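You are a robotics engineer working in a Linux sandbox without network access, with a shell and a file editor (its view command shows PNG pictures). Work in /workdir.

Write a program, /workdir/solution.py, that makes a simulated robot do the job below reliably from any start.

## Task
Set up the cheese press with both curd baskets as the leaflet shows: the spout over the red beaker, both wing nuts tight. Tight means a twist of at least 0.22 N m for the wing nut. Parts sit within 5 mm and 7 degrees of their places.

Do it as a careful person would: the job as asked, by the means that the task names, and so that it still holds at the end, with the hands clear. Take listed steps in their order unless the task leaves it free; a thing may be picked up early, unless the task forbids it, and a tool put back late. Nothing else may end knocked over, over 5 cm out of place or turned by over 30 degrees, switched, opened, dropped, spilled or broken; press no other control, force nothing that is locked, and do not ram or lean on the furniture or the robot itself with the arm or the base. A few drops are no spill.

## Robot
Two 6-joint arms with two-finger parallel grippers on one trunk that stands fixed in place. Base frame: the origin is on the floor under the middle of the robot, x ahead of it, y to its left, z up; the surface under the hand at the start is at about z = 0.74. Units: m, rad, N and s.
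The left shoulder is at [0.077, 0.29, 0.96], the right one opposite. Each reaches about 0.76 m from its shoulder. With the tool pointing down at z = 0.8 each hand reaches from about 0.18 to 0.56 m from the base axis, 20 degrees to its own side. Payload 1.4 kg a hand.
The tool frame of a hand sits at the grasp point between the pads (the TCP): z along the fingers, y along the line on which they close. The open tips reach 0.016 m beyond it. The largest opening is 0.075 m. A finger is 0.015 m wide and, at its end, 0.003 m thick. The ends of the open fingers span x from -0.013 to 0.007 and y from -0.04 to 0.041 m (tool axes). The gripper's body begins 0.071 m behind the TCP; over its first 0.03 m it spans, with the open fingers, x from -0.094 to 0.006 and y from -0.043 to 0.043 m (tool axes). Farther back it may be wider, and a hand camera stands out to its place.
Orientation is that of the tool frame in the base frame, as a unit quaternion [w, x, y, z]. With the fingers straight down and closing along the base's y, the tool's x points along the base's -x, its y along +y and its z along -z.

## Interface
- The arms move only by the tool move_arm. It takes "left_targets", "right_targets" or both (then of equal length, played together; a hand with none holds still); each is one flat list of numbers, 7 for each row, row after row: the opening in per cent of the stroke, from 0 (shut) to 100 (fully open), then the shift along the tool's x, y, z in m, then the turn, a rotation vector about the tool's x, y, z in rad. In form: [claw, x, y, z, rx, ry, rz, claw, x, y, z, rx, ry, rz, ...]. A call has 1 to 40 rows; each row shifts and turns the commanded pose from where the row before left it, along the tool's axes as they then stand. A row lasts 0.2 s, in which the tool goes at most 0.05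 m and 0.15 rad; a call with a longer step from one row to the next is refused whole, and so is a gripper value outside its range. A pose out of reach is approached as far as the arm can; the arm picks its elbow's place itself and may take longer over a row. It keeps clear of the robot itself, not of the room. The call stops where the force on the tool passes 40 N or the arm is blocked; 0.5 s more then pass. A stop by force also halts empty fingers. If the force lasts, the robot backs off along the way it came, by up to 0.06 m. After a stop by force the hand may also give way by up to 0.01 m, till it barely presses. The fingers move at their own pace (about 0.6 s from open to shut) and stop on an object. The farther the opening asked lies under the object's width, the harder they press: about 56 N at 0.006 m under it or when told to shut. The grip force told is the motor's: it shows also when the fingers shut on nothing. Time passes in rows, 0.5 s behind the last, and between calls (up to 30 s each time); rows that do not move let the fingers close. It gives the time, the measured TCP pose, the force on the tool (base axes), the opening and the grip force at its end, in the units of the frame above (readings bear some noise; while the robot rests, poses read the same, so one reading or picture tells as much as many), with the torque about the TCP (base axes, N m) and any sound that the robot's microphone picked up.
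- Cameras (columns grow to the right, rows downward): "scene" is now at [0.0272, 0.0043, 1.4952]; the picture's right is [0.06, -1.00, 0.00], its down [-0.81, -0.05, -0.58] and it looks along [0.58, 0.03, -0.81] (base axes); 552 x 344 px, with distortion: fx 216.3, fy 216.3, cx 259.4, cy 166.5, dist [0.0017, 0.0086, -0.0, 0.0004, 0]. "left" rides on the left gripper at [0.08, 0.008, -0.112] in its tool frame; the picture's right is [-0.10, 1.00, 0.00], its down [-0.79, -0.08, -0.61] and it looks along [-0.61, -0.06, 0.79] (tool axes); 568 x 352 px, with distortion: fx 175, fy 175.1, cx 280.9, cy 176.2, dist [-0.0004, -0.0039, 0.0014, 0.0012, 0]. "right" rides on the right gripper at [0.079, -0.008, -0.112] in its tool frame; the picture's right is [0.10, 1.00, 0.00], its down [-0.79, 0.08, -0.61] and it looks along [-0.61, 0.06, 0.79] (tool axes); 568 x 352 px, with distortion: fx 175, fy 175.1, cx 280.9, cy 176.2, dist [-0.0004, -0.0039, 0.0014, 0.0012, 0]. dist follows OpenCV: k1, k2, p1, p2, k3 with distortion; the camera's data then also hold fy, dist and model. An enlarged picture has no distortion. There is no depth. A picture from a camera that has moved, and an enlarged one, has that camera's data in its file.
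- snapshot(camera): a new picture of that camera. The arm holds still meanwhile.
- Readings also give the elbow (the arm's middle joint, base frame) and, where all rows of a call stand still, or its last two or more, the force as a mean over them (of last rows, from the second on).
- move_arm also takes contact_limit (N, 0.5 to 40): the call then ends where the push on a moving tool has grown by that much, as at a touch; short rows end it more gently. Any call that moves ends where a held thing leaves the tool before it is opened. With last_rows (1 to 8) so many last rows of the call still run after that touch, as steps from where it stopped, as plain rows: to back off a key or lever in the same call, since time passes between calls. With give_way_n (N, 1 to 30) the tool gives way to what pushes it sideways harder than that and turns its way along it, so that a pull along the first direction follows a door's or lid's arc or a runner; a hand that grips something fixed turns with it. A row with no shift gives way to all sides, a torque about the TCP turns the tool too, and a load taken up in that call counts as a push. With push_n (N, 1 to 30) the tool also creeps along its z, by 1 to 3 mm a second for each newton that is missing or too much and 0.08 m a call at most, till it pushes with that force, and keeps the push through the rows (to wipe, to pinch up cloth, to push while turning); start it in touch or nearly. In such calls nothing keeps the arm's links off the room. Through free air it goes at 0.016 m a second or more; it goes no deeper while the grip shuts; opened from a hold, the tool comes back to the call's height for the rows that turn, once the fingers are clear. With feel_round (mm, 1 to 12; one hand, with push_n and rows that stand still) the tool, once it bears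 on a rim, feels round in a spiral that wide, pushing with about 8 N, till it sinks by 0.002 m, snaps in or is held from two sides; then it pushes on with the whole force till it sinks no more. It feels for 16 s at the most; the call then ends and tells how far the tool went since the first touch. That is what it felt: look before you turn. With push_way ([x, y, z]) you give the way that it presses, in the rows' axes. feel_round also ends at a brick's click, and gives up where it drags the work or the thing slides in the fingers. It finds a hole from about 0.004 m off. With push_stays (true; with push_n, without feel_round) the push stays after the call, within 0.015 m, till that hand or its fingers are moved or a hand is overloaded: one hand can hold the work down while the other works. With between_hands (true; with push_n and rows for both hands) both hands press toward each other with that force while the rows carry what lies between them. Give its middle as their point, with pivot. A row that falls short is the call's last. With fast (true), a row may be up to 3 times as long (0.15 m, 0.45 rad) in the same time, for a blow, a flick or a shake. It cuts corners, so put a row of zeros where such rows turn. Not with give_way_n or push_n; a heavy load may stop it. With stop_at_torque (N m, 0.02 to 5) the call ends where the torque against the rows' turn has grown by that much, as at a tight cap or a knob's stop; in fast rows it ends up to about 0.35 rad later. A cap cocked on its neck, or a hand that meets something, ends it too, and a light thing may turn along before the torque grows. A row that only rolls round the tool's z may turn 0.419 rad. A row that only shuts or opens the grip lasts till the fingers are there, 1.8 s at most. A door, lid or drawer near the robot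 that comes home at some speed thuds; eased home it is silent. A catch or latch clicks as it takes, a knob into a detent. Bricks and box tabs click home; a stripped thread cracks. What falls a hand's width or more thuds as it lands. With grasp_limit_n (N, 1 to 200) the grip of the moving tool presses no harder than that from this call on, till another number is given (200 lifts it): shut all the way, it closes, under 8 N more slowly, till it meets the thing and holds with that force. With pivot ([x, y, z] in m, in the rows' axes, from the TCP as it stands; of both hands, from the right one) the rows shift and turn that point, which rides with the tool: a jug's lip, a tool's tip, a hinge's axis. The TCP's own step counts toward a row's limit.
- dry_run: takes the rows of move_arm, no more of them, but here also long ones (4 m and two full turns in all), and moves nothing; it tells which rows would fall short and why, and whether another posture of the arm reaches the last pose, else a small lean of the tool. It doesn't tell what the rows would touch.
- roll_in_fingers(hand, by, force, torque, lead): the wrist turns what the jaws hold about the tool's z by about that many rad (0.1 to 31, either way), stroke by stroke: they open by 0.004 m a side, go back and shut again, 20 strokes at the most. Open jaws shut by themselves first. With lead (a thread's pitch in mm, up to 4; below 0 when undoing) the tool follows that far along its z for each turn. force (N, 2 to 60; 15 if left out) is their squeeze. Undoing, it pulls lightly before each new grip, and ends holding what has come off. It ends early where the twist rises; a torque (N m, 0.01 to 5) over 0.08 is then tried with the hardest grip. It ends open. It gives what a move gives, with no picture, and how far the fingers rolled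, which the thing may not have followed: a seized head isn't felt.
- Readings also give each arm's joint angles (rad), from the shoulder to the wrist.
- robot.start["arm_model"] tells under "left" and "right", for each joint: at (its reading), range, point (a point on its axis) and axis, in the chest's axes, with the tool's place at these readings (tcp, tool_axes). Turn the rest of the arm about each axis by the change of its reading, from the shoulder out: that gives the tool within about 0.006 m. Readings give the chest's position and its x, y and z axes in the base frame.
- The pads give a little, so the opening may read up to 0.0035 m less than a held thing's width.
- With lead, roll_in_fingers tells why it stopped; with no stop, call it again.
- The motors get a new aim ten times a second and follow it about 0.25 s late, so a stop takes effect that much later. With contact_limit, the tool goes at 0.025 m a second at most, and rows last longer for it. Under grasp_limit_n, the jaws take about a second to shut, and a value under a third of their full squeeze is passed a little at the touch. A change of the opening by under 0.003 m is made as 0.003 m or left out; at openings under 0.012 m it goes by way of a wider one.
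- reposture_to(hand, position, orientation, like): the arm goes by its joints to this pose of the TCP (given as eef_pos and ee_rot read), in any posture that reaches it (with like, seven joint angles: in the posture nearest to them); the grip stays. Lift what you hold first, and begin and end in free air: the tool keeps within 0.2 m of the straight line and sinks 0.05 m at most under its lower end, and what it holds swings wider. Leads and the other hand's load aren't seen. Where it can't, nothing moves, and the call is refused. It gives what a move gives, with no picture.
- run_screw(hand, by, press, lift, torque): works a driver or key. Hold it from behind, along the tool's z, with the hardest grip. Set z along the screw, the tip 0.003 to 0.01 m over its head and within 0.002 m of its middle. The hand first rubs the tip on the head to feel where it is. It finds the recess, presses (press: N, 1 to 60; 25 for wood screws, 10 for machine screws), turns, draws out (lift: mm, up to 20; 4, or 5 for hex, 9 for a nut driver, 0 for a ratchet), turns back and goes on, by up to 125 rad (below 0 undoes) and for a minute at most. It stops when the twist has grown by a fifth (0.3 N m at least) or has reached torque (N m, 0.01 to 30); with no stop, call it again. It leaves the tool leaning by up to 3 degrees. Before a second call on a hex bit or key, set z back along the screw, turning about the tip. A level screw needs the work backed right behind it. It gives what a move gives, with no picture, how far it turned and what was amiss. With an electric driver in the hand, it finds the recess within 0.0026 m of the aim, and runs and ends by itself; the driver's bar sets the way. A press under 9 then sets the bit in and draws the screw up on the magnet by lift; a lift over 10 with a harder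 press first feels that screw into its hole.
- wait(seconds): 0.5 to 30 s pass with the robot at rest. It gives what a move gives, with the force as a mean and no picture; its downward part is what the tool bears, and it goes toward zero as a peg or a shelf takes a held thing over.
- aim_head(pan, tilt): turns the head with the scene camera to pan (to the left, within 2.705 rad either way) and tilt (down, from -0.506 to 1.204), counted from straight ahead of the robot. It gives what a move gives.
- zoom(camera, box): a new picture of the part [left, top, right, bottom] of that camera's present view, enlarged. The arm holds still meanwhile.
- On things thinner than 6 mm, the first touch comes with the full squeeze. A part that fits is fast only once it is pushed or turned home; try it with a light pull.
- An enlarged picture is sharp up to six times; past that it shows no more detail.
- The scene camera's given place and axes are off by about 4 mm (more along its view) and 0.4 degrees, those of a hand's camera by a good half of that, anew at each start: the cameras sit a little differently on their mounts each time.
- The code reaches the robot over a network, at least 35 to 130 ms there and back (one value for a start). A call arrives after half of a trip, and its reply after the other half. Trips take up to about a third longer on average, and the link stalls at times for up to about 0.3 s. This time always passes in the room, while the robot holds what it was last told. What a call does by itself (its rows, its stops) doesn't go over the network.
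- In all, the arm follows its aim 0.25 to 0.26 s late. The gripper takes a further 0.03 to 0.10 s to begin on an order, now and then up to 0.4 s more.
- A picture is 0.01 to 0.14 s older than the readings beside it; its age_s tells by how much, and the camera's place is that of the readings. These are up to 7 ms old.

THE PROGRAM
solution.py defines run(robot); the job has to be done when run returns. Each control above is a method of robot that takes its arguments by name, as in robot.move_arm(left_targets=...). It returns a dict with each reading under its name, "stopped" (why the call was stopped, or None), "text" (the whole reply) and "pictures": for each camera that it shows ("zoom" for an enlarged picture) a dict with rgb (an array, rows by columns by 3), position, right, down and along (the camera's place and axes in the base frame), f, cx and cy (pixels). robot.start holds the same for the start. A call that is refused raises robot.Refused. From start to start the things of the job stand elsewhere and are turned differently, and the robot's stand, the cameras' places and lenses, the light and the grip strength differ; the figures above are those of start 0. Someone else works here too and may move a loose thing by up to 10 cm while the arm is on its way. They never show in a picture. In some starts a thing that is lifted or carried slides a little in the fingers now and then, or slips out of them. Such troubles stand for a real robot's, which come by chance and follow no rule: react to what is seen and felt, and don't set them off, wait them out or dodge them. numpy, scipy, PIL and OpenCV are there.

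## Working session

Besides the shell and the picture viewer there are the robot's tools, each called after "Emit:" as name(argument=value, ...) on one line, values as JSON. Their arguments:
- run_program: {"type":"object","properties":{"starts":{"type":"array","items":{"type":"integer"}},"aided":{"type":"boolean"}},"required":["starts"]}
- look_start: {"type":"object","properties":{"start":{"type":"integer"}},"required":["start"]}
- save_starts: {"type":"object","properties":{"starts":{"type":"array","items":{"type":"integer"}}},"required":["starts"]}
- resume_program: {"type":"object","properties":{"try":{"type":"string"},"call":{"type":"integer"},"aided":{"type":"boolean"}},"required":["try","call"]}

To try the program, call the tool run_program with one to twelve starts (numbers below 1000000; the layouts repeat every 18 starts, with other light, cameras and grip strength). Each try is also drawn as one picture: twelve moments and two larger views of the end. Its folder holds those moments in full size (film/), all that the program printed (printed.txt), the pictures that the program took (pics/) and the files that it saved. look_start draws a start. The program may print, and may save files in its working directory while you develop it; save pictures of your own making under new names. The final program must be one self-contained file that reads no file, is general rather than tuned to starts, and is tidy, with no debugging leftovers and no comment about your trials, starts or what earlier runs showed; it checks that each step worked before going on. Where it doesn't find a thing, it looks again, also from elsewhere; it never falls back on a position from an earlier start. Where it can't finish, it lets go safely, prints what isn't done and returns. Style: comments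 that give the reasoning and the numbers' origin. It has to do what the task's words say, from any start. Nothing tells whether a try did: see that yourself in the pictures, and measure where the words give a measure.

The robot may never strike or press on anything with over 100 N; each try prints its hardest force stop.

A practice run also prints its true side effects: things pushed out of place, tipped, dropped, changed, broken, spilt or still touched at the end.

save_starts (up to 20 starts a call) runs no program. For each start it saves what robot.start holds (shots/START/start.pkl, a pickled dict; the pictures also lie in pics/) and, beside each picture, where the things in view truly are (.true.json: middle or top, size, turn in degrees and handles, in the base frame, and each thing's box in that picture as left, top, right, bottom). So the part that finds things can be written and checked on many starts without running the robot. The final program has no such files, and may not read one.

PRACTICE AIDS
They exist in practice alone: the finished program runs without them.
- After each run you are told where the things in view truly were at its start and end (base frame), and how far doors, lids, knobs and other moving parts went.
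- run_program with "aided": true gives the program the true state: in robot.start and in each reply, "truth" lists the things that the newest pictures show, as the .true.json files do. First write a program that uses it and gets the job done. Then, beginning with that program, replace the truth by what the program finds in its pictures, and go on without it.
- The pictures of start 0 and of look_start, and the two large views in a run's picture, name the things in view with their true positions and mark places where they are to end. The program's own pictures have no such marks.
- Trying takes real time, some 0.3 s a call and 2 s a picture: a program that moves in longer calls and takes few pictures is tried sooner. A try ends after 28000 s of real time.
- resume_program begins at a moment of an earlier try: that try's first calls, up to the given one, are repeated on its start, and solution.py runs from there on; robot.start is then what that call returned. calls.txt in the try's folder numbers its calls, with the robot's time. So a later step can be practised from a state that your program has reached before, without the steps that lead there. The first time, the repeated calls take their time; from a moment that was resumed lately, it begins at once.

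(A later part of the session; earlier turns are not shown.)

```bash
cd /workdir && cat src/s0_head.py src/s1_geometry.py src/s2_shapes.py src/s3_belief.py
```

```text
"""Sets up the cheese press in the leaflet's order.

The arms' readings are degrees off, while the parts fit within a millimetre.  So the program
keeps one Kalman filter over the arms' errors, the cameras' mounts and every part's pose, and
feeds it with edge-model fits from enlarged pictures.  Contact is sensed as lag: the soft arm
falls behind its command when something bears it.

Poses are 4x4 matrices, in metres and radians.  The parts' sizes are written in millimetres;
they were measured in enlarged pictures of the parts.
"""
from contextlib import contextmanager, suppress

import cv2
import numpy as np
from scipy.linalg import block_diag
from scipy.sparse.csgraph import dijkstra
from scipy.spatial import ConvexHull
from scipy.spatial.transform import Rotation

MM = 1e-3
DEG = np.pi / 180
X, Y, Z = range(3)
TABLE = 0.74    # height of the table top, from the task
RANDOM = np.random.default_rng(0)   # all searches draw from this, so a run can be repeated


class Trouble(Exception):
    """A step did not work out."""


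class Slip(Trouble):
    """What the fingers held has left them."""


# ---------------------------------------------------------------------------- poses

def shift(offset):
    """The pose (or poses) that only shifts."""
    offset = np.asarray(offset, float)
    pose = np.zeros(offset.shape[:-1] + (4, 4)) + np.eye(4)
    pose[..., :3, 3] = offset
    return pose


def rise(height):
    """The pose (or poses) that only shifts along z."""
    return shift(np.multiply.outer(height, [0, 0, 1]))


def spin(axis, angle):
    """The pose (or poses) that only turns about X, Y or Z."""
    angle = np.asarray(angle, float)
    i, j = (axis + 1) % 3, (axis + 2) % 3
    pose = np.zeros(angle.shape + (4, 4)) + np.eye(4)
    pose[..., i, i] = pose[..., j, j] = np.cos(angle)
    pose[..., j, i] = np.sin(angle)
    pose[..., i, j] = -np.sin(angle)
    return pose


def nudge(step):
    """The pose (or poses) of a step: three numbers of shift, then a rotation vector."""
    step = np.asarray(step, float)
    pose = shift(step[..., :3])
    turns = Rotation.from_rotvec(step[..., 3:].reshape(-1, 3))
    pose[..., :3, :3] = turns.as_matrix().reshape(step.shape[:-1] + (3, 3))
    return pose


def inverse(pose):
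    back = np.zeros_like(pose) + np.eye(4)
    back[..., :3, :3] = np.swapaxes(pose[..., :3, :3], -1, -2)
    back[..., :3, 3:] = -back[..., :3, :3] @ pose[..., :3, 3:]
    return back


def gap(start, end):
    """The step that leads from start to end, in start's axes."""
    between = inverse(start) @ end
    turn = Rotation.from_matrix(between[..., :3, :3]).as_rotvec()
    return np.concatenate([between[..., :3, 3], turn], -1)


def carry(pose, points):
    """Points given in the pose's axes, in the axes that the pose is given in."""
    points = np.asarray(points, float)
    if points.ndim == 1:
        return pose[..., :3, :3] @ points + pose[..., :3, 3]
    return points @ np.swapaxes(pose[..., :3, :3], -1, -2) + pose[..., None, :3, 3]


def adjoint(pose):
    """Takes a small step in the pose's axes to the same step in the outer axes."""
    turn = pose[:3, :3]
    matrix = block_diag(turn, turn)
    matrix[:3, 3:] = np.cross(pose[:3, 3], turn.T).T
    return matrix


def length(vector):
    return np.sqrt(np.einsum('...i,...i->...', vector, vector))


def heading(pose):
    """Angle of the pose's x axis, seen from above."""
    return np.arctan2(pose[..., 1, 0], pose[..., 0, 0])


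def tilt(pose):
    """Angle between the pose's z axis and the vertical."""
    return np.arccos(np.clip(pose[..., 2, 2], -1, 1))


def upright(pose, height):
    """The pose with its tilt taken out, set at the given height."""
    return shift([pose[0, 3], pose[1, 3], height]) @ spin(Z, heading(pose))


def wrapped(angle, period=2 * np.pi):
    return (angle + period / 2) % period - period / 2


# ---------------------------------------------------------------------------- shapes
# A part is a list of tubes and prisms.  Each gives the edges that a camera would see, tells
# which points it hides from an eye, and how far points are from it.

SKIN = 0.3 * MM     # a shape is shrunk by this much when hiding, so that its own edges show


def shares(span, spacing, least):
    """Evenly spread shares of a span, about the spacing apart."""
    count = max(least, int(span / spacing))
    return (np.arange(count) + 0.5) / count


class Tube:
    """An upright tube, or a cylinder if inner is 0.  Sizes are given in mm."""

    def __init__(self, outer, inner, low, high, at=(0, 0), shows='top mouth foot sides'):
        self.outer, self.inner, self.low, self.high = np.multiply([outer, inner, low, high], MM)
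        self.at = np.array([*at, 0]) * MM
        self.shows = shows

    def edges(self, eye, spacing):
        angle = 2 * np.pi * shares(2 * np.pi * self.outer, spacing, 16)
        out = np.stack([np.cos(angle), np.sin(angle), 0 * angle], 1)
        circles = (('top', self.outer, self.high), ('mouth', self.inner, self.high),
                   ('foot', self.outer, self.low), ('throat', self.inner, self.low))
        edges = [(self.at + radius * out + [0, 0, z], out[:, [1, 0, 2]] * [-1, 1, 0])
                 for name, radius, z in circles if radius and name in self.shows]
        if 'sides' in self.shows:
            x, y, _ = eye - self.at
            z = self.low + (self.high - self.low) * shares(self.high - self.low, spacing, 2)
            for side in (-1, 1):
                graze = np.arctan2(y, x) + side * np.arccos(min(1, self.outer / np.hypot(x, y)))
                foot = self.at + self.outer * np.array([np.cos(graze), np.sin(graze), 0])
                edges.append((foot + np.outer(z, [0, 0, 1]), np.tile([0, 0, 1.], (len(z), 1))))
        return edges

    def hides(self, points, eye):
        start, ray = points - self.at, eye - points
        climb = np.where(np.abs(ray[:, 2]) < 1e-9, 1e-9, ray[:, 2])
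        ends = (np.array([[self.low + SKIN], [self.high - SKIN]]) - start[:, 2]) / climb
        run = (ray[:, :2] ** 2).sum(1) + 1e-12
        nearest = -(start[:, :2] * ray[:, :2]).sum(1) / run
        miss = (start[:, :2] ** 2).sum(1) - nearest ** 2 * run

        def half_chord(radius):
            return np.sqrt(np.maximum(radius ** 2 - miss, 0) / run)

        wall = half_chord(self.outer - SKIN)
        enter = np.maximum(np.maximum(ends.min(0), nearest - wall), 0)
        leave = np.minimum(np.minimum(ends.max(0), nearest + wall), 1)
        bore = half_chord(self.inner + SKIN) if self.inner else 0
        return (leave > enter) & ((enter < nearest - bore) | (leave > nearest + bore))

    def distance(self, points):
        radius = length(points[:, :2] - self.at[:2])
        across = np.maximum(radius - self.outer, self.inner - radius if self.inner else -1)
        along = np.maximum(points[:, 2] - self.high, self.low - points[:, 2])
        return (np.hypot(np.maximum(across, 0), np.maximum(along, 0))
                + np.minimum(np.maximum(across, along), 0))


class Thread(Tube):
    """A threaded rod.  Seen level, its outline is a saw blade, of the given radius on average.

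    Seen from 17 degrees higher or more, the crests close up, and they stand out by 0.34 mm.
    """

    def edges(self, eye, spacing):
        edges = []
        for points, tangents in super().edges(eye, spacing):
            steep = ((eye - points)[:, 2:] / length((eye - points)[:, None, :2]) / 0.31) ** 4
            outward = (points - self.at) * [1, 1, 0] / self.outer
            edges.append((points + 0.34 * MM * steep / (1 + steep) * outward, tangents))
        return edges


class Prism:
    """A convex outline swept along an axis from low to high.  Sizes are given in mm."""

    def __init__(self, outline, low, high, axis=Z, shows=True):
        outline, n = np.array(outline, float), len(outline)
        corners = np.concatenate([np.insert(outline, axis, end, 1) for end in (low, high)]) * MM
        self.faces = np.unique(ConvexHull(corners).equations.round(9), axis=0)
        self.lines = [(corners[a], corners[b] - corners[a]) for i in range(n * shows)
                      for a, b in ((i, (i + 1) % n), (n + i, n + (i + 1) % n), (i, n + i))]
        self.corners = corners

    def edges(self, eye, spacing):
        edges = []
        for start, run in self.lines:
            points = start + np.outer(shares(length(run), spacing, 1), run)
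            edges.append((points, np.tile(run / length(run), (len(points), 1))))
        return edges

    def hides(self, points, eye):
        height = points @ self.faces[:, :3].T + self.faces[:, 3] + SKIN
        climb = (eye - points) @ self.faces[:, :3].T
        crossing = -height / np.where(np.abs(climb) < 1e-12, 1e-12, climb)
        enter = np.where(climb < 0, crossing, 0).max(1).clip(0)
        return enter < np.where(climb >= 0, crossing, 1).min(1).clip(None, 1)

    def distance(self, points):
        return (points @ self.faces[:, :3].T + self.faces[:, 3]).max(1)


def box(x0, x1, y0, y1, z0, z1, **options):
    return Prism([(x0, y0), (x1, y0), (x1, y1), (x0, y1)], z0, z1, **options)


class Model:
    """The shapes of one kind of part, with a ball round them all for quick tests.

    rough (mm) is how far its edges may lie off the true ones.
    """

    def __init__(self, name, shapes, mass=0.0, rough=0.15):
        self.name, self.shapes, self.mass, self.rough = name, shapes, mass, rough * MM
        hull = np.concatenate([shape.corners if isinstance(shape, Prism) else shape.at + [
            (shape.outer * np.cos(angle), shape.outer * np.sin(angle), z)
            for angle in np.arange(16) * np.pi / 8 for z in (shape.low, shape.high)]
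            for shape in shapes])
        self.hull = hull
        self.round = all(isinstance(shape, Tube) for shape in shapes)
        self.middle = (hull.min(0) + hull.max(0)) / 2
        self.radius = length(hull - self.middle).max()
        self.height = hull[:, 2].max()
        points = RANDOM.uniform(hull.min(0), hull.max(0), (5000, 3))
        self.inside = points[self.distance(points) < 0][:80]

    def outline(self, eye, f):
        """Points on the edges that the part itself leaves in view, their tangents and edges.

        They lie about 6 pixels apart in a picture of focal length f.
        """
        spacing = max(6 * self.distance(eye[None])[0] / f, 0.7 * MM)
        edges = [edge for shape in self.shapes for edge in shape.edges(eye, spacing)]
        points, tangents = (np.concatenate(column) for column in zip(*edges))
        number = np.repeat(np.arange(len(edges)), [len(edge[0]) for edge in edges])
        seen = ~self.hides(points, eye)
        return points[seen], tangents[seen], number[seen]

    def hides(self, points, eye):
        return np.any([shape.hides(points, eye) for shape in self.shapes], 0)

    def distance(self, points):
        return np.min([shape.distance(points) for shape in self.shapes], 0)


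# Each part's origin lies under its middle.  The press has its rods along x and the beaker's
# ring toward -y; the tray has its spout toward -y; the nut has its wings along x.
ROD_X, ROD_TOP, RING_Y, PLINTH, PEDESTAL = 88, 223, -82.7, 22, 58
WING = [(8.2, 1.4), (12, 2.1), (21.9, 11.1), (21.9, 19.9), (18.1, 23), (12.9, 21), (6.9, 11.4)]
PRESS = Model('press', [
    box(-112, 112, -118, 70, 4, PLINTH),
    Tube(56, 0, PLINTH, PEDESTAL),
    Tube(27, 23, PLINTH, 24.2, at=(0, RING_Y), shows='top mouth'),
    *[Tube(3.8, 0, PLINTH, 63, at=(x, y), shows='sides') for x in (-42.7, 42.7)
      for y in (-42.7, 42.7)],
    *[Thread(3.66, 0, 30, ROD_TOP - 1.5, at=(x, 0), shows='sides') for x in (-ROD_X, ROD_X)],
    *[Tube(3, 0, ROD_TOP - 1.5, ROD_TOP, at=(x, 0), shows='top')
      for x in (-ROD_X, ROD_X)]])
BEAKER = Model('beaker', [Tube(22, 18.9, 1, 32), Tube(21, 0, 0, 3, shows='')], 0.03)
TRAY = Model('tray', [Tube(55, 52.4, 1.6, 18, shows='top mouth foot'),
                      Tube(53, 0, 0, 4, shows=''), box(-9, 9, -76, -54, 3, 11.6)], 0.1)
PLATE = Model('drip plate', [Tube(55, 52.4, 8.5, 25, shows='top mouth foot'),
                             Tube(53, 0, 7, 11, shows=''), Tube(26, 23, 0, 7, shows='')], 0.12)
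BASKET = Model('basket', [Tube(48, 45.4, 50.4, 52, shows='top'),
                          Tube(48, 43.9, 1.4, 50.4, shows='mouth foot sides'),
                          Tube(44, 0, 0, 28, shows='top')], 0.25)
FOLLOWER = Model('follower', [Tube(42.5, 0, 2, 11, shows='top foot'),
                              Tube(22, 0, 0, 30.5, shows=''), Tube(22, 0, 11, 12, shows='foot'),
                              Tube(20.4, 0, 30.5, 32, shows='top')], 0.06)
BAR = Model('bar', [box(-108, 108, -17, 17, 0, 18),
                    *[Tube(4.7, 0, 17, 18, at=(x, 0), shows='top')
                      for x in (-ROD_X, ROD_X)]], 0.08)
WASHER = Model('washer', [Tube(12, 4.5, 0, 2, shows='top mouth')])
NUT = Model('wing nut', [Tube(8.35, 4.2, 0, 11.1),
                         *[Prism(np.multiply(WING, [side, 1]), -1.85, 1.85, axis=Y)
                           for side in (-1, 1)]])
# All that will stand on the pedestal in the end.
STACK = Model('stack', [Tube(55, 0, PEDESTAL, 186), box(-108, 108, -17, 17, 186, 204)])
RAILS = (25, 72)
BOARD = Model('parts board', [box(-22, 22, -95, 95, 0, 8),
                              *[box(-20, 20, y - 4.2, y + 4.2, 8, 16) for y in RAILS]], rough=0.5)
LEAFLET = Model('leaflet', [Prism([(-140, 0), (53, 0), (0, 265)], -210, 210, axis=X)], rough=3)
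# The grey plate with the shoulders' two posts, in the base frame above the table's height.
# The middle of its front edge serves as a landmark.
CHASSIS = Model('chassis', [box(-400, 162.5, -432, 432, 56, 120, shows=False),
                            *[Tube(45, 0, 120, 220, at=(60, y), shows='') for y in (-300, 300)],
                            box(162.3, 162.5, -200, 200, 119.8, 120)], rough=1)


# ---------------------------------------------------------------------------- belief

class Belief:
    """One Kalman filter over everything that is known only roughly.

    Its members hold their own estimates; each gives pose(), jacobian() (the small step of that
    pose, in the base frame, for each of the filter's numbers) and correct(step).
    """

    def __init__(self):
        self.cov = np.zeros((0, 0))
        self.members = []

    def enrol(self, member, sigma):
        first = len(self.cov)
        self.cov = block_diag(self.cov, np.diag(np.square(sigma)))
        self.members.append(member)
        return slice(first, len(self.cov))

    def fade(self, slots, keep, doubt):
        """Keeps a share of what is known of these numbers and adds fresh doubt (a covariance)."""
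        self.cov[slots, :] *= keep
        self.cov[:, slots] *= keep
        self.cov[slots, slots] += doubt

    def relative(self, observer, thing):
        """The thing's pose in the observer's axes, and its jacobian in the thing's axes."""
        pose = thing.pose()
        jacobian = adjoint(inverse(pose)) @ (thing.jacobian() - observer.jacobian())
        return inverse(observer.pose()) @ pose, jacobian

    def doubt(self, observer, thing):
        jacobian = self.relative(observer, thing)[1]
        return jacobian @ self.cov @ jacobian.T

    def fuse(self, observer, thing, seen, information, pull):
        """Takes in a fit: the relative pose seen, its information, and the edges' pull there."""
        taken = np.zeros(len(self.cov))
        for _ in range(3):      # repeated, since the first corrections are some degrees large
            expected, jacobian = self.relative(observer, thing)
            spread = self.cov @ jacobian.T
            gain = spread @ np.linalg.inv(np.eye(6) + information @ jacobian @ spread)
            step = gain @ (information @ (gap(expected, seen) + jacobian @ taken) + pull) - taken
            for member in self.members:
                member.correct(step[member.slots])
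            taken += step
        self.cov -= gain @ information @ spread.T
        self.cov = (self.cov + self.cov.T) / 2


def sigmas(across, height, tipping, turning):
    """Six standard deviations of a pose from four, given in mm and degrees."""
    return np.array([across * MM] * 2 + [height * MM] + [tipping * DEG] * 2 + [turning * DEG])


class Frame:
    """A pose relative to a parent (None: the base frame), as a member of the belief."""

    def __init__(self, belief, parent, local, sigma):
        self.belief, self.parent, self.local = belief, parent, local
        self.slots = belief.enrol(self, sigma)

    def pose(self):
        return self.parent.pose() @ self.local if self.parent else self.local

    def jacobian(self):
        jacobian = self.parent.jacobian() if self.parent else np.zeros((6, len(self.belief.cov)))
        jacobian[:, self.slots] += adjoint(self.pose())
        return jacobian

    def correct(self, step):
        self.local = self.local @ nudge(step)

    def put(self, parent, pose, doubt):
        """Starts afresh from this pose in the base frame, from now on riding on the parent."""
        self.parent = parent
        self.local = inverse(parent.pose()) @ pose if parent else pose
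        self.belief.fade(self.slots, 0, doubt)

    def loosen(self, doubt):
        self.belief.fade(self.slots, 1, doubt)


class Thing(Frame):
    def __init__(self, belief, model, pose):
        super().__init__(belief, None, pose, np.zeros(6))
        self.model = model

    def lies(self):
        return tilt(self.pose()) > 60 * DEG

    def level(self):
        """Its pose for grasping: a nut on its side rocks, but the fingers have to stay level."""
        pose = self.pose()
        if not self.lies():
            return pose
        return pose @ spin(Z, -np.arctan(pose[2, 0] / pose[2, 1]))

    def doubts(self, across, height, tipping, turning):
        """The covariance, in its own axes, for sigmas() about its middle in the base's axes."""
        pose = self.pose()
        spread = adjoint(inverse(pose) @ shift(carry(pose, self.model.middle))) * sigmas(
            across, height, tipping, turning)
        if self.model.round:    # its turn cannot be seen, so it is left as it is
            spread[5] = 0
        return spread @ spread.T

    def rests(self, across, turning):
        """The doubts of a part that rests on a level surface."""
        rocking = np.diag([0, 0, 0, 0, 0, 10 * DEG * self.lies()]) ** 2
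        return self.doubts(across, 0.3, 2 if self.lies() else 0.3, turning) + rocking
```

```bash
cd /workdir && cat src/s4_arm.py src/s5_vision.py
```

```text
# ---------------------------------------------------------------------------- arms
# Links and ranges are those of robot.start["arm_model"], counted alike for both arms, and with
# the third, fourth and fifth joint at zero when the forearm is level and the tool points down.

UPPER_ARM, FOREARM, FOREARM_KINK, WRIST_DROP, SHOULDER_OUT = 0.264, 0.245, 0.06, 0.074, 0.02
DOWN = spin(Y, np.pi)
WRIST_TO_TOOL = shift([-0.044, 0, -0.1663]) @ DOWN
LINKS = shift([[0, 0, 0], [SHOULDER_OUT, 0, 0], [0, 0, UPPER_ARM], [FOREARM, 0, FOREARM_KINK],
               [0, 0, -WRIST_DROP], [0, 0, 0]])
AXES = (Z, Y, Y, Y, X, Z)
# The elbow is straight at -1.33.  Beyond -0.9 it gains under 1 cm of reach, but the tool jumps.
LOWEST = np.array([-2.58, -1.535, -0.9, -3.106, -1.535, -2.059])
HIGHEST = np.array([2.58, 2.059, 1.483, -0.035, 1.535, 2.059])
LEVERS = np.array([0.45, 0.45, 0.35, 0.2, 0.17, 0.08])     # the hand's way per radian, roughly
STIFFNESS = np.array([90, 90, 90, 10, 10, 10])      # N m per radian, from pressing on the table
STROKE = 0.075


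def link_poses(foot, joints):
    """The six links' poses and the tool's, for one set of joint angles or many."""
    poses = [foot]
    for index, (link, axis) in enumerate(zip(LINKS, AXES)):
        poses.append(poses[-1] @ link @ spin(axis, joints[..., index]))
    return poses[1:] + [poses[-1] @ WRIST_TO_TOOL]


def joints_for(foot, tool):
    """The joint angles for tool poses; out of reach, the elbow comes out straight."""
    wrist = inverse(foot) @ tool @ inverse(WRIST_TO_TOOL)
    swing = np.arctan2(wrist[..., 1, 3], wrist[..., 0, 3])
    wrist = spin(Z, -swing) @ wrist
    pitch = np.arctan2(wrist[..., 0, 2], wrist[..., 2, 2])
    side = -np.arcsin(np.clip(wrist[..., 1, 2], -1, 1))
    roll = heading(spin(X, -side) @ spin(Y, -pitch) @ wrist)
    out = wrist[..., 0, 3] - SHOULDER_OUT + WRIST_DROP * np.sin(pitch)
    up = wrist[..., 2, 3] + WRIST_DROP * np.cos(pitch)
    span, forearm = np.hypot(out, up), np.hypot(FOREARM, FOREARM_KINK)
    cosine = (UPPER_ARM ** 2 + span ** 2 - forearm ** 2) / (2 * UPPER_ARM * span)
    shoulder = np.arctan2(out, up) - np.arccos(np.clip(cosine, -1, 1))
    slope = np.arctan2(FOREARM_KINK, FOREARM) - np.arctan2(
        up - UPPER_ARM * np.cos(shoulder), out - UPPER_ARM * np.sin(shoulder))
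    return np.stack([swing, shoulder, slope - shoulder, pitch - slope, side, roll], -1)


def leeway(joints):
    """How far the joints are from the ends of their ranges; negative beyond them."""
    return np.minimum(joints - LOWEST, HIGHEST - joints).min(-1)


def travel_cost(start, end):
    return length((end - start) * LEVERS)


def sag_pattern(joints):
    """How gravity's bending of the joints varies with the posture, for five unknown amounts."""
    slope = joints[..., 1] + joints[..., 2]
    pitch = slope + joints[..., 3]
    pattern = np.zeros(joints.shape + (5,))
    pattern[..., 1, 0] = np.sin(joints[..., 1])
    pattern[..., 1, 1] = pattern[..., 2, 2] = np.cos(slope)
    pattern[..., 3, 3] = np.sin(pitch)
    pattern[..., 4, 4] = np.sin(joints[..., 4]) * np.cos(pitch)
    return pattern


def finger_balls():
    """Balls (x, y, z, radius) that fill the finger on the +y side when the hand is shut.

    In pictures the finger is a wedge: one edge straight at x = 7 mm, the other slanting.
    """
    balls = []
    for z in (14.5, 9, 3, -5, -14, -25, -37, -50, -62):
        radius = np.interp(z, [-55, -14, 16], [24, 6.5, 3]) / 2
        back = np.interp(z, [-56, -45, -30, -5, 16], [-94, -66, -47, -24, -8]) + radius
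        count = int((7 - radius - back) / (5 + radius)) + 2
        balls += [(x, radius, z, radius) for x in np.linspace(back, 7 - radius, count)]
    return np.array(balls) * MM


FINGER = finger_balls()
# The gripper's body, its motor, the camera's stalk and the camera, in the tool's axes.
PALM = np.array([(x, y, -80, 17) for x in (-80, -56, -32, -8) for y in (-30, 0, 30)]
                + [(-44, 0, z, 33) for z in (-110, -140)]
                + [(x, 0, -128, 9) for x in (0, 20, 40, 60)] + [(89, y, -124, 17) for y in (-7, 7)]) * MM
# Wrist, forearm and upper arm, by the number of the link that they ride on.  The shoulder can
# hide things but not hit them, so its balls are apart.
LIMBS = [(3, np.array([(0, 0, -74, 40), (65, 0, -70, 42), (40, 0, -20, 38)]) * MM),
         (2, np.array([(x, 0, 55, 45) for x in (40, 90, 140, 195, 245)]) * MM),
         (1, np.array([(0, 0, z, 50) for z in (198, 264)]) * MM)]
SHOULDER = [(1, np.array([(0, 0, z, 55) for z in (0, 66, 132)]) * MM)]
# The fingertips' corners in the tool's axes, and the middle of the pads just behind them.
TIP_CORNERS = np.array([(7, 0, 16), (-8, 0, 16)]) * MM
PAD = np.array([0, 0, 9]) * MM
PLAY = np.array([1.5, 1.5, 1.5, 2.5, 2.5, 2.5]) * 1e-3   # backlash and flex, per joint
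MOST_LEAD = sigmas(6, 6, 1, 1)      # friction holds the tool this far off at most


def hand_balls(width):
    finger = FINGER + [0, width / 2, 0, 0]
    return np.concatenate([finger, finger * [1, -1, 1, 1], PALM])


class Arm:
    """One arm: what its readings mean, and how to move it.

    The true joint angles are the readings plus an offset, sag and play; the foot is off too.
    All poses that go in and out are true ones.
    """

    def __init__(self, robot, belief, side):
        self.robot, self.belief, self.side = robot, belief, side
        self.sign = 1 if side == 'left' else -1
        self.foot = shift([0.06, 0.3 * self.sign, 0.96])
        self.errors = np.zeros(20)
        self.offset, self.sag, self.foot_error, self.play = np.split(self.errors, [6, 11, 14])
        self.slots = belief.enrol(self, np.r_[[1 * DEG] * 3, [3.5 * DEG] * 3, [0.004] * 5,
                                              [12 * MM] * 3, PLAY])
        self.joints = None
        self.read(robot.start)
        self.command = self.reading     # the pose last commanded, in the readings' terms
        self.lead = np.zeros(6)         # a step added to the tool's aim, to make up for friction
        self.opening = self.width
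        self.held = None                # the part in the fingers
        self.way = None                 # how the last part was to be taken, till the hand is clear

    @contextmanager
    def as_if_at(self, joints):
        here, self.joints = self.joints, joints
        yield
        self.joints = here

    def read(self, reply):
        w, x, y, z = reply[self.side + '_ee_rot']
        reading = shift(reply[self.side + '_eef_pos'])
        reading[:3, :3] = Rotation.from_quat([x, y, z, w]).as_matrix()
        self.width = reply[self.side + '_width']
        self.squeeze = reply[self.side + '_grasp_force']
        self.wrench = np.r_[reply[self.side + '_force'], reply[self.side + '_moment']]
        self.stand_at(reading)

    def stand_at(self, reading):
        """Takes a new reading.  What is known of the play is lost over about a radian's travel."""
        joints = joints_for(self.foot, reading)
        if self.joints is not None:
            keep = np.exp(-length(joints - self.joints))
            self.play *= keep
            self.belief.fade(slice(self.slots.stop - 6, self.slots.stop), keep,
                             np.diag(PLAY ** 2 * (1 - keep ** 2)))
        self.reading, self.joints = reading, joints

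    def bend(self, joints):
        return self.offset + self.play + sag_pattern(joints) @ self.sag

    def links(self, joints):
        return link_poses(shift(self.foot_error) @ self.foot, joints + self.bend(joints))

    def solve(self, tool):
        """The joint readings at which the tool truly has these poses."""
        joints = joints_for(shift(self.foot_error) @ self.foot, tool)
        return joints - self.bend(joints - self.offset)

    def pose(self):
        return self.links(self.joints)[-1]

    def jacobian(self):
        screws = np.stack([adjoint(link)[:, 3 + axis]
                           for link, axis in zip(self.links(self.joints), AXES)], 1)
        jacobian = np.zeros((6, len(self.belief.cov)))
        jacobian[:, self.slots] = np.hstack([screws, screws @ sag_pattern(self.joints),
                                             np.eye(6, 3), screws])
        return jacobian

    def correct(self, step):
        self.errors += step

    def balls(self, joints, width, limbs=LIMBS):
        """Centres and radii of the balls that fill the hand and the arm."""
        links = self.links(joints)
        groups = [(links[-1], hand_balls(width))] + [(links[i], balls) for i, balls in limbs]
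        return (np.concatenate([carry(pose, balls[:, :3]) for pose, balls in groups], -2),
                np.concatenate([balls[:, 3] for _, balls in groups]))

    def own_room(self, joints, width):
        """The hand's clearance from the plate and the upper arm, as the robot reckons it.

        The robot goes by its readings here, and stops short of a pose that has none.
        """
        links, balls = link_poses(self.foot, joints), hand_balls(width)
        centres = carry(links[-1], balls[:, :3])
        plate = CHASSIS.distance(centres.reshape(-1, 3) - [0, 0, TABLE]).reshape(-1, len(balls))
        local = carry(inverse(links[1]), centres)
        upper_arm = length(local - local.clip(0, [0, 0, UPPER_ARM])) - 0.05
        return (np.minimum(plate, upper_arm) - balls[:, 3]).min(1)

    def droop(self, joints):
        """How far the soft joints yield to the weight of what the hand holds."""
        if not self.held:
            return 0
        *links, tool = self.links(joints)
        load = carry(tool @ self.held.local, self.held.model.middle)
        levers = [np.cross(link[..., :3, axis], load - link[..., :3, 3])[..., 2]
                  for link, axis in zip(links, AXES)]
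        return -9.81 * self.held.model.mass * np.stack(levers, -1) / STIFFNESS

    def send(self, joints, **options):
        """Plays these joint readings as rows.  To be stopped or to fall short is a trouble."""
        joints = np.asarray(joints)
        poses = link_poses(self.foot, joints - self.droop(joints))[-1] @ nudge(self.lead)
        for first in range(0, len(poses), 40):
            part = poses[first:first + 40]
            steps = gap(np.concatenate([[self.command], part[:-1]]), part)
            rows = np.insert(steps, 0, 100 * np.clip(self.opening / STROKE, 0, 1), 1)
            reply = self.robot.move_arm(**{self.side + '_targets': rows.ravel().tolist()},
                                        **options)
            self.command = part[-1]
            self.read(reply)
            stop = reply['stopped'] or 'out of reach' in reply['text'] and 'short of its aim'
            if stop:    # the robot then counts on from where the tool is
                self.command = self.reading
                self.lead[:] = 0
                kind = Slip if 'left the tool' in stop else Trouble
                raise kind(f'the {self.side} arm was {stop}')

    def aim(self):
        """The joint readings that were last asked for."""
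        joints = joints_for(self.foot, self.command @ inverse(nudge(self.lead)))
        return joints + self.droop(joints + self.droop(joints))

    def follow(self, path, stride):
        """Moves through joint readings, with at most stride (one value a leg) to a row."""
        path = np.concatenate([[self.aim()], path])
        tools = link_poses(self.foot, path)[-1]
        legs = gap(tools[:-1], tools[1:])
        rows = np.maximum(length(legs[:, :3]) / stride, length(legs[:, 3:]) / np.minimum(
            0.12, 10 * np.asarray(stride)))
        clock = np.r_[0, np.cumsum(rows + 1e-9)]
        ticks = np.linspace(0, clock[-1], int(clock[-1]) + 2)[1:]
        self.send(np.stack([np.interp(ticks, clock, angles) for angles in path.T], 1))

    def sweep(self, tools, stride):
        """Moves the tool through these poses."""
        path = self.solve(tools)
        if np.any(path < LOWEST - [0, 0, 0.25, 0, 0, 0] - 0.02) or np.any(path > HIGHEST + 0.02):
            raise Trouble(f'the {self.side} arm cannot reach that far')
        self.follow(path, stride)

    def glide(self, tool, stride=8 * MM):
        """Moves the tool in a straight line."""
        start = self.links(self.aim())[-1]
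        step = gap(start, tool)
        count = int(length(step[:3]) / 0.01 + length(step[3:]) / 0.05) + 1
        self.sweep(start @ nudge(np.outer(np.arange(1, count + 1) / count, step)), stride)

    def miss(self, tool, point):
        """From where the point (tool axes) is to where it would be with the tool at this pose."""
        return carry(tool, point) - carry(self.pose(), point)

    def steer(self, tool, point, onward=0.0, free=False):
        """One step of aiming past friction: takes up most of the miss.

        Except in free air the height is left alone, so that the aim does not wind up against
        what bears the tool.
        """
        level = rise(0 if free else self.miss(tool, point)[2]) @ self.pose()
        self.lead += 0.7 * gap(level, tool)
        self.lead = self.lead.clip(-MOST_LEAD, MOST_LEAD)
        self.send([self.solve(rise(onward) @ tool)])

    def settle(self, tool, point=PAD, within=0.5 * MM, tries=6):
        """Moves to the pose and steers till the point is over its place, at about its height."""
        self.glide(tool)
        for _ in range(tries):
            miss, turn = self.miss(tool, point), length(gap(self.pose(), tool)[3:])
            off_height = abs(miss[2]) > within + 1.5 * MM
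            if length(miss[:2]) < within and turn < 15 * within and not off_height:
                break
            self.steer(tool, point, free=off_height)

    def lower(self, tool, point=PAD, stride=3 * MM, push=4 * MM, guided=False):
        """Sinks to the pose unless something bears the tool first; returns the height left.

        The tool is steered on the way, unless the work itself guides it.  It is borne when it
        stalls although the aim has gone on by push (0.75 N a millimetre) beyond the 3 mm that
        friction lets it trail.
        """
        aim = carry(self.links(self.aim())[-1], point)[2] - carry(tool, point)[2]
        above = -self.miss(tool, point)[2]
        stalled = 0
        while above > 0.5 * MM and (stalled < push or above - aim < 3 * MM + push):
            step = np.clip(above, 1.5 * MM, stride)
            if guided:
                self.send([self.solve(rise(aim - step) @ tool)])
            else:
                self.steer(rise(aim) @ tool, point, -step)
            aim, before, above = aim - step, above, -self.miss(tool, point)[2]
            stalled = stalled + step if before - above < 0.4 * step else 0
        return above

    def grip(self, opening, **options):
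        """Opens or shuts the fingers where they are, and waits for them."""
        self.opening = opening
        self.send([self.aim()] * 2, **options)


# ---------------------------------------------------------------------------- vision

DIRECTIONS = 8      # edge directions that the rough search tells apart


def camera_pose(data):
    pose = shift(data['position'])
    axes = np.array([data['right'], data['down'], data['along']], float).T
    pose[:3, :3] = Rotation.from_matrix(axes).as_matrix()
    return pose


class Camera(Frame):
    """The scene camera, or the one on an arm.  The mounts' doubts are those of the task."""

    def __init__(self, robot, belief, data, arm=None):
        self.robot, self.arm = robot, arm
        self.name = arm.side if arm else 'scene'
        self.f, self.centre = data['f'], np.array([data['cx'], data['cy']])
        self.size = np.array(data['rgb'].shape[1::-1])
        if arm:
            self.mount = (shift([0.0795, 0.00777 * arm.sign, -0.112])
                          @ spin(Z, (90 + 5.58 * arm.sign) * DEG) @ spin(X, -37.73 * DEG))
            # The pictures' places and the tool's readings differ by a constant millimetre.
            self.bias = shift((arm.reading @ self.mount - camera_pose(data))[:3, 3])
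            super().__init__(belief, arm, self.mount, sigmas(2, 3, 0.25, 0.25))
        else:
            super().__init__(belief, None, camera_pose(data), sigmas(4, 6, 0.4, 0.4))

    def pixels(self, points):
        """Where points of the base frame lie in the plain view; those behind it lie far off."""
        local = carry(inverse(self.pose()), points)
        return self.f * local[..., :2] / local[..., 2:].clip(0.01) + self.centre

    def enlarge(self, low, high):
        """A picture of the view's part between these pixels, as large as is still of use."""
        least = 1 / 4 if self.arm else 1 / 6
        low, high = np.clip([low, high], 0, self.size)
        half = self.size * np.clip(((high - low) / self.size).max(), least, 1) / 2
        middle = np.clip((low + high) / 2, half, self.size - half)
        corners = [int(round(value)) for value in (*(middle - half), *(middle + half))]
        for _ in range(3):
            data = self.robot.zoom(camera=self.name, box=corners)['pictures']['zoom']
            if not self.arm:
                break
            before = self.pose()
            self.arm.stand_at(self.bias @ camera_pose(data) @ inverse(self.mount))
            # A picture is older than the place that it tells, so the arm has to be at rest.
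            if length(gap(before, self.pose())[:3]) < 0.6 * MM:
                break
            self.arm.read(self.robot.wait(seconds=0.5))
        return Picture(self, data['rgb'], data['f'], (data['cx'], data['cy']))

    def panorama(self, zoom):
        """The whole view as one picture, put together from zoom by zoom enlarged ones."""
        f, centre, step = zoom * self.f, zoom * self.centre, self.size / zoom
        rgb = np.zeros((*zoom * self.size[::-1], 3), np.uint8)
        for corner in np.array(list(np.ndindex(zoom, zoom))) * step:
            tile = self.enlarge(corner - 2, corner + step + 2)
            scale = f / tile.f
            cv2.warpAffine(tile.rgb, np.column_stack([np.eye(2) * scale, centre - tile.centre * scale]),
                           rgb.shape[1::-1], rgb, borderMode=cv2.BORDER_TRANSPARENT)
        return Picture(self, rgb, f, centre)


class Picture:
    """An undistorted picture, with the edge measures that fitting needs."""

    def __init__(self, camera, rgb, f, centre):
        self.camera, self.rgb, self.f, self.centre = camera, rgb, f, np.array(centre)
        self.size = np.array(rgb.shape[1::-1])
        self.smooth = cv2.GaussianBlur(rgb.astype(np.float32), (0, 0), 0.8)
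        self.slopes = [cv2.Sobel(self.smooth, -1, *order, scale=1 / 8)
                       for order in ((1, 0), (0, 1))]
        # An edge counts half where its slope is three times the picture's usual one.
        self.knee = max(3, 3 * np.median(length(self.slopes[0][::4, ::4])))
        self.pyramid = []

    def project(self, points):
        """Pixels of points that are given in the camera's axes."""
        return self.f * points[..., :2] / points[..., 2:].clip(0.01) + self.centre

    def inside(self, pixels, border=4):
        return np.all((pixels > border) & (pixels < self.size - 1 - border), -1)

    def strength(self, slope):
        return slope ** 2 / (slope ** 2 + self.knee ** 2)

    def edge_map(self, level):
        """For each direction: the strongest edge across it within 2 ** level pixels or so."""
        if not self.pyramid:
            dx, dy = self.slopes
            xx, xy, yy = (np.einsum('...i,...i->...', a, b) for a, b in ((dx, dx), (dx, dy),
                                                                          (dy, dy)))
            power = self.strength(np.sqrt(xx + yy))
            normal = np.arctan2(2 * xy, xx - yy) / 2
            self.pyramid.append(np.stack([
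                power * np.cos(normal - np.float32(k * np.pi / DIRECTIONS)) ** 6
                for k in range(DIRECTIONS)], -1))
        while len(self.pyramid) <= level:
            self.pyramid.append(cv2.dilate(self.pyramid[-1], np.ones((3, 3)))[::2, ::2].copy())
        return cv2.GaussianBlur(self.pyramid[level], (3, 3), 0)

    def nearest_edges(self, pixels, normals, reach):
        """How far along each normal the best edge lies, and how strong it is."""
        steps = np.arange(-reach - 1, reach + 1.1, 0.5)
        profile = 0
        for aside in (-1.5, 0, 1.5):
            grid = ((pixels + aside * normals[:, ::-1] * [1, -1])[:, None]
                    + steps[:, None] * normals[:, None]).astype(np.float32)
            profile = profile + cv2.remap(self.smooth, grid, None, cv2.INTER_LINEAR,
                                          borderMode=cv2.BORDER_REPLICATE) / 3
        slope = length(profile[:, 2:] - profile[:, :-2])
        before, here, after, steps = slope[:, :-2], slope[:, 1:-1], slope[:, 2:], steps[2:-2]
        peaks = (here >= before) & (here > after)
        merit = peaks * np.sqrt(here.clip(0, 8 * self.knee)) * np.exp(-(steps / reach) ** 2)
        best = np.arange(len(pixels)), merit.argmax(1)
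        curve = np.minimum(before[best] - 2 * here[best] + after[best], -1e-6)
        offset = steps[best[1]] + (0.25 * (before[best] - after[best]) / curve).clip(-0.5, 0.5)
        return offset, self.strength(here[best]) * peaks[best]


class Fit:
    """Fits a model's visible edge points to a picture, near an expected pose."""

    def __init__(self, picture, expected, doubt, outline, rough):
        self.picture, self.expected = picture, expected
        self.doubt = doubt + np.eye(6) * 1e-12
        self.prior = np.linalg.inv(self.doubt)
        self.points, self.tangents, self.edges = outline
        self.distance = np.median(carry(expected, self.points)[:, 2])
        # The edges' places are good to under a pixel, the model only to its roughness.
        self.blur = np.hypot(0.6, rough * picture.f / self.distance)
        trials = [self.refine(pose) for pose in self.rough_poses()]
        _, self.score, self.pose = max(trials, key=lambda trial: trial[0])

    def linearise(self, pose):
        """The points' pixels, the edges' normals, and the pixels' change for a small step."""
        local = carry(pose, self.points)
        pixels = self.picture.project(local)
        slope = np.concatenate([np.broadcast_to(np.eye(2), (len(local), 2, 2)),
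                                -local[:, :2, None] / local[:, 2:, None]], 2)
        slope = (slope * (self.picture.f / local[:, 2:, None])) @ pose[:3, :3]
        along = (slope @ self.tangents[..., None])[..., 0]
        normals = along[:, ::-1] * [-1, 1] / (length(along)[:, None] + 1e-9)
        return pixels, normals, np.concatenate([slope, np.cross(self.points[:, None], slope)], 2)

    def rough_poses(self):
        """Draws poses from the doubt and narrows them down on ever finer edge maps."""
        pixels, normals, moves = (part[::len(self.points) // 120 + 1]
                                  for part in self.linearise(self.expected))
        across = np.einsum('ni,nij->nj', normals, moves)
        stiffness = across.T @ across / len(across)
        direction = np.round(np.arctan2(normals[:, 1], normals[:, 0]) * DIRECTIONS / np.pi)
        spread = np.sqrt(np.trace(stiffness @ self.doubt))
        steps = np.zeros((1, 6))
        scatter = 2 * self.doubt
        for level in range(int(np.clip(np.log2(spread / 3 + 1e-9), 0, 4)), -1, -1):
            fresh = RANDOM.normal(size=(1500, 6)) @ np.linalg.cholesky(scatter).T
            steps = np.concatenate([steps, steps[np.arange(1500) % len(steps)] + fresh])
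            strengths = self.picture.edge_map(level)
            at = np.rint((pixels + np.einsum('nij,kj->kni', moves, steps, optimize=True))
                         / 2 ** level).astype(int).clip(0, np.array(strengths.shape[1::-1]) - 1)
            merit = strengths[at[..., 1], at[..., 0], direction.astype(int) % DIRECTIONS].mean(1)
            ranked = steps[np.argsort(self.penalty(steps) - merit)[:300]]
            kept = []
            while len(ranked) and len(kept) < (12 if level else 5):
                kept.append(ranked[0])
                apart = ranked - ranked[0]
                ranked = ranked[((apart @ stiffness) * apart).sum(1) > (1.5 * 2 ** level) ** 2]
            steps = np.array(kept)
            scatter = np.linalg.inv(self.prior / 2 + stiffness / (0.8 * 2 ** level) ** 2)
        return self.expected @ nudge(np.concatenate([steps, np.zeros((1, 6))]))

    def penalty(self, steps):
        """A pose five standard deviations off has to match a twentieth of its edges better."""
        return 0.002 * ((steps @ self.prior) * steps).sum(-1)

    def residuals(self, pose, reach):
        pixels, normals, moves = self.linearise(pose)
        offset, strength = self.picture.nearest_edges(pixels, normals, reach)
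        return np.einsum('ni,nij->nj', normals, moves), offset, strength

    def refine(self, pose):
        for reach in (5, 4, 3, 3):
            jacobian, offset, strength = self.residuals(pose, reach)
            so_far, step = gap(self.expected, pose), np.zeros(6)
            for _ in range(4):
                miss = (offset - jacobian @ step) / (self.blur * reach / 3)
                weighted = jacobian.T * (strength / (1 + miss ** 2) ** 1.5)
                step = np.linalg.solve(weighted @ jacobian + self.prior,
                                       weighted @ offset - self.prior @ so_far)
            pose = pose @ nudge(step)
        score = np.mean(strength * np.exp(-0.5 * ((offset - jacobian @ step) / self.blur) ** 2))
        return score - self.penalty(gap(self.expected, pose)), score, pose

    def evidence(self):
        """Information and pull at the fitted pose.

        Each edge as a whole may lie off by the blur, and no fit is trusted below 0.1 mm and
        0.1 degrees; without that, hundreds of points would claim far too much.
        """
        jacobian, offset, strength = self.residuals(self.pose, 3)
        weight = strength / (1 + (offset / self.blur) ** 2) ** 1.5 / 0.6 ** 2
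        both = np.column_stack([jacobian, offset])
        member = self.edges == np.unique(self.edges)[:, None]
        sums = member @ (both * weight[:, None])
        normal = (both.T * weight) @ both - sums.T / (member @ weight + 2 / self.blur ** 2) @ sums
        floor = np.diag(sigmas(0.1, 0.1, 0.1, 0.1) ** 2)
        capped = np.linalg.solve(np.eye(6) + normal[:6, :6] @ floor, normal[:6])
        return capped[:, :6], capped[:, 6]
```

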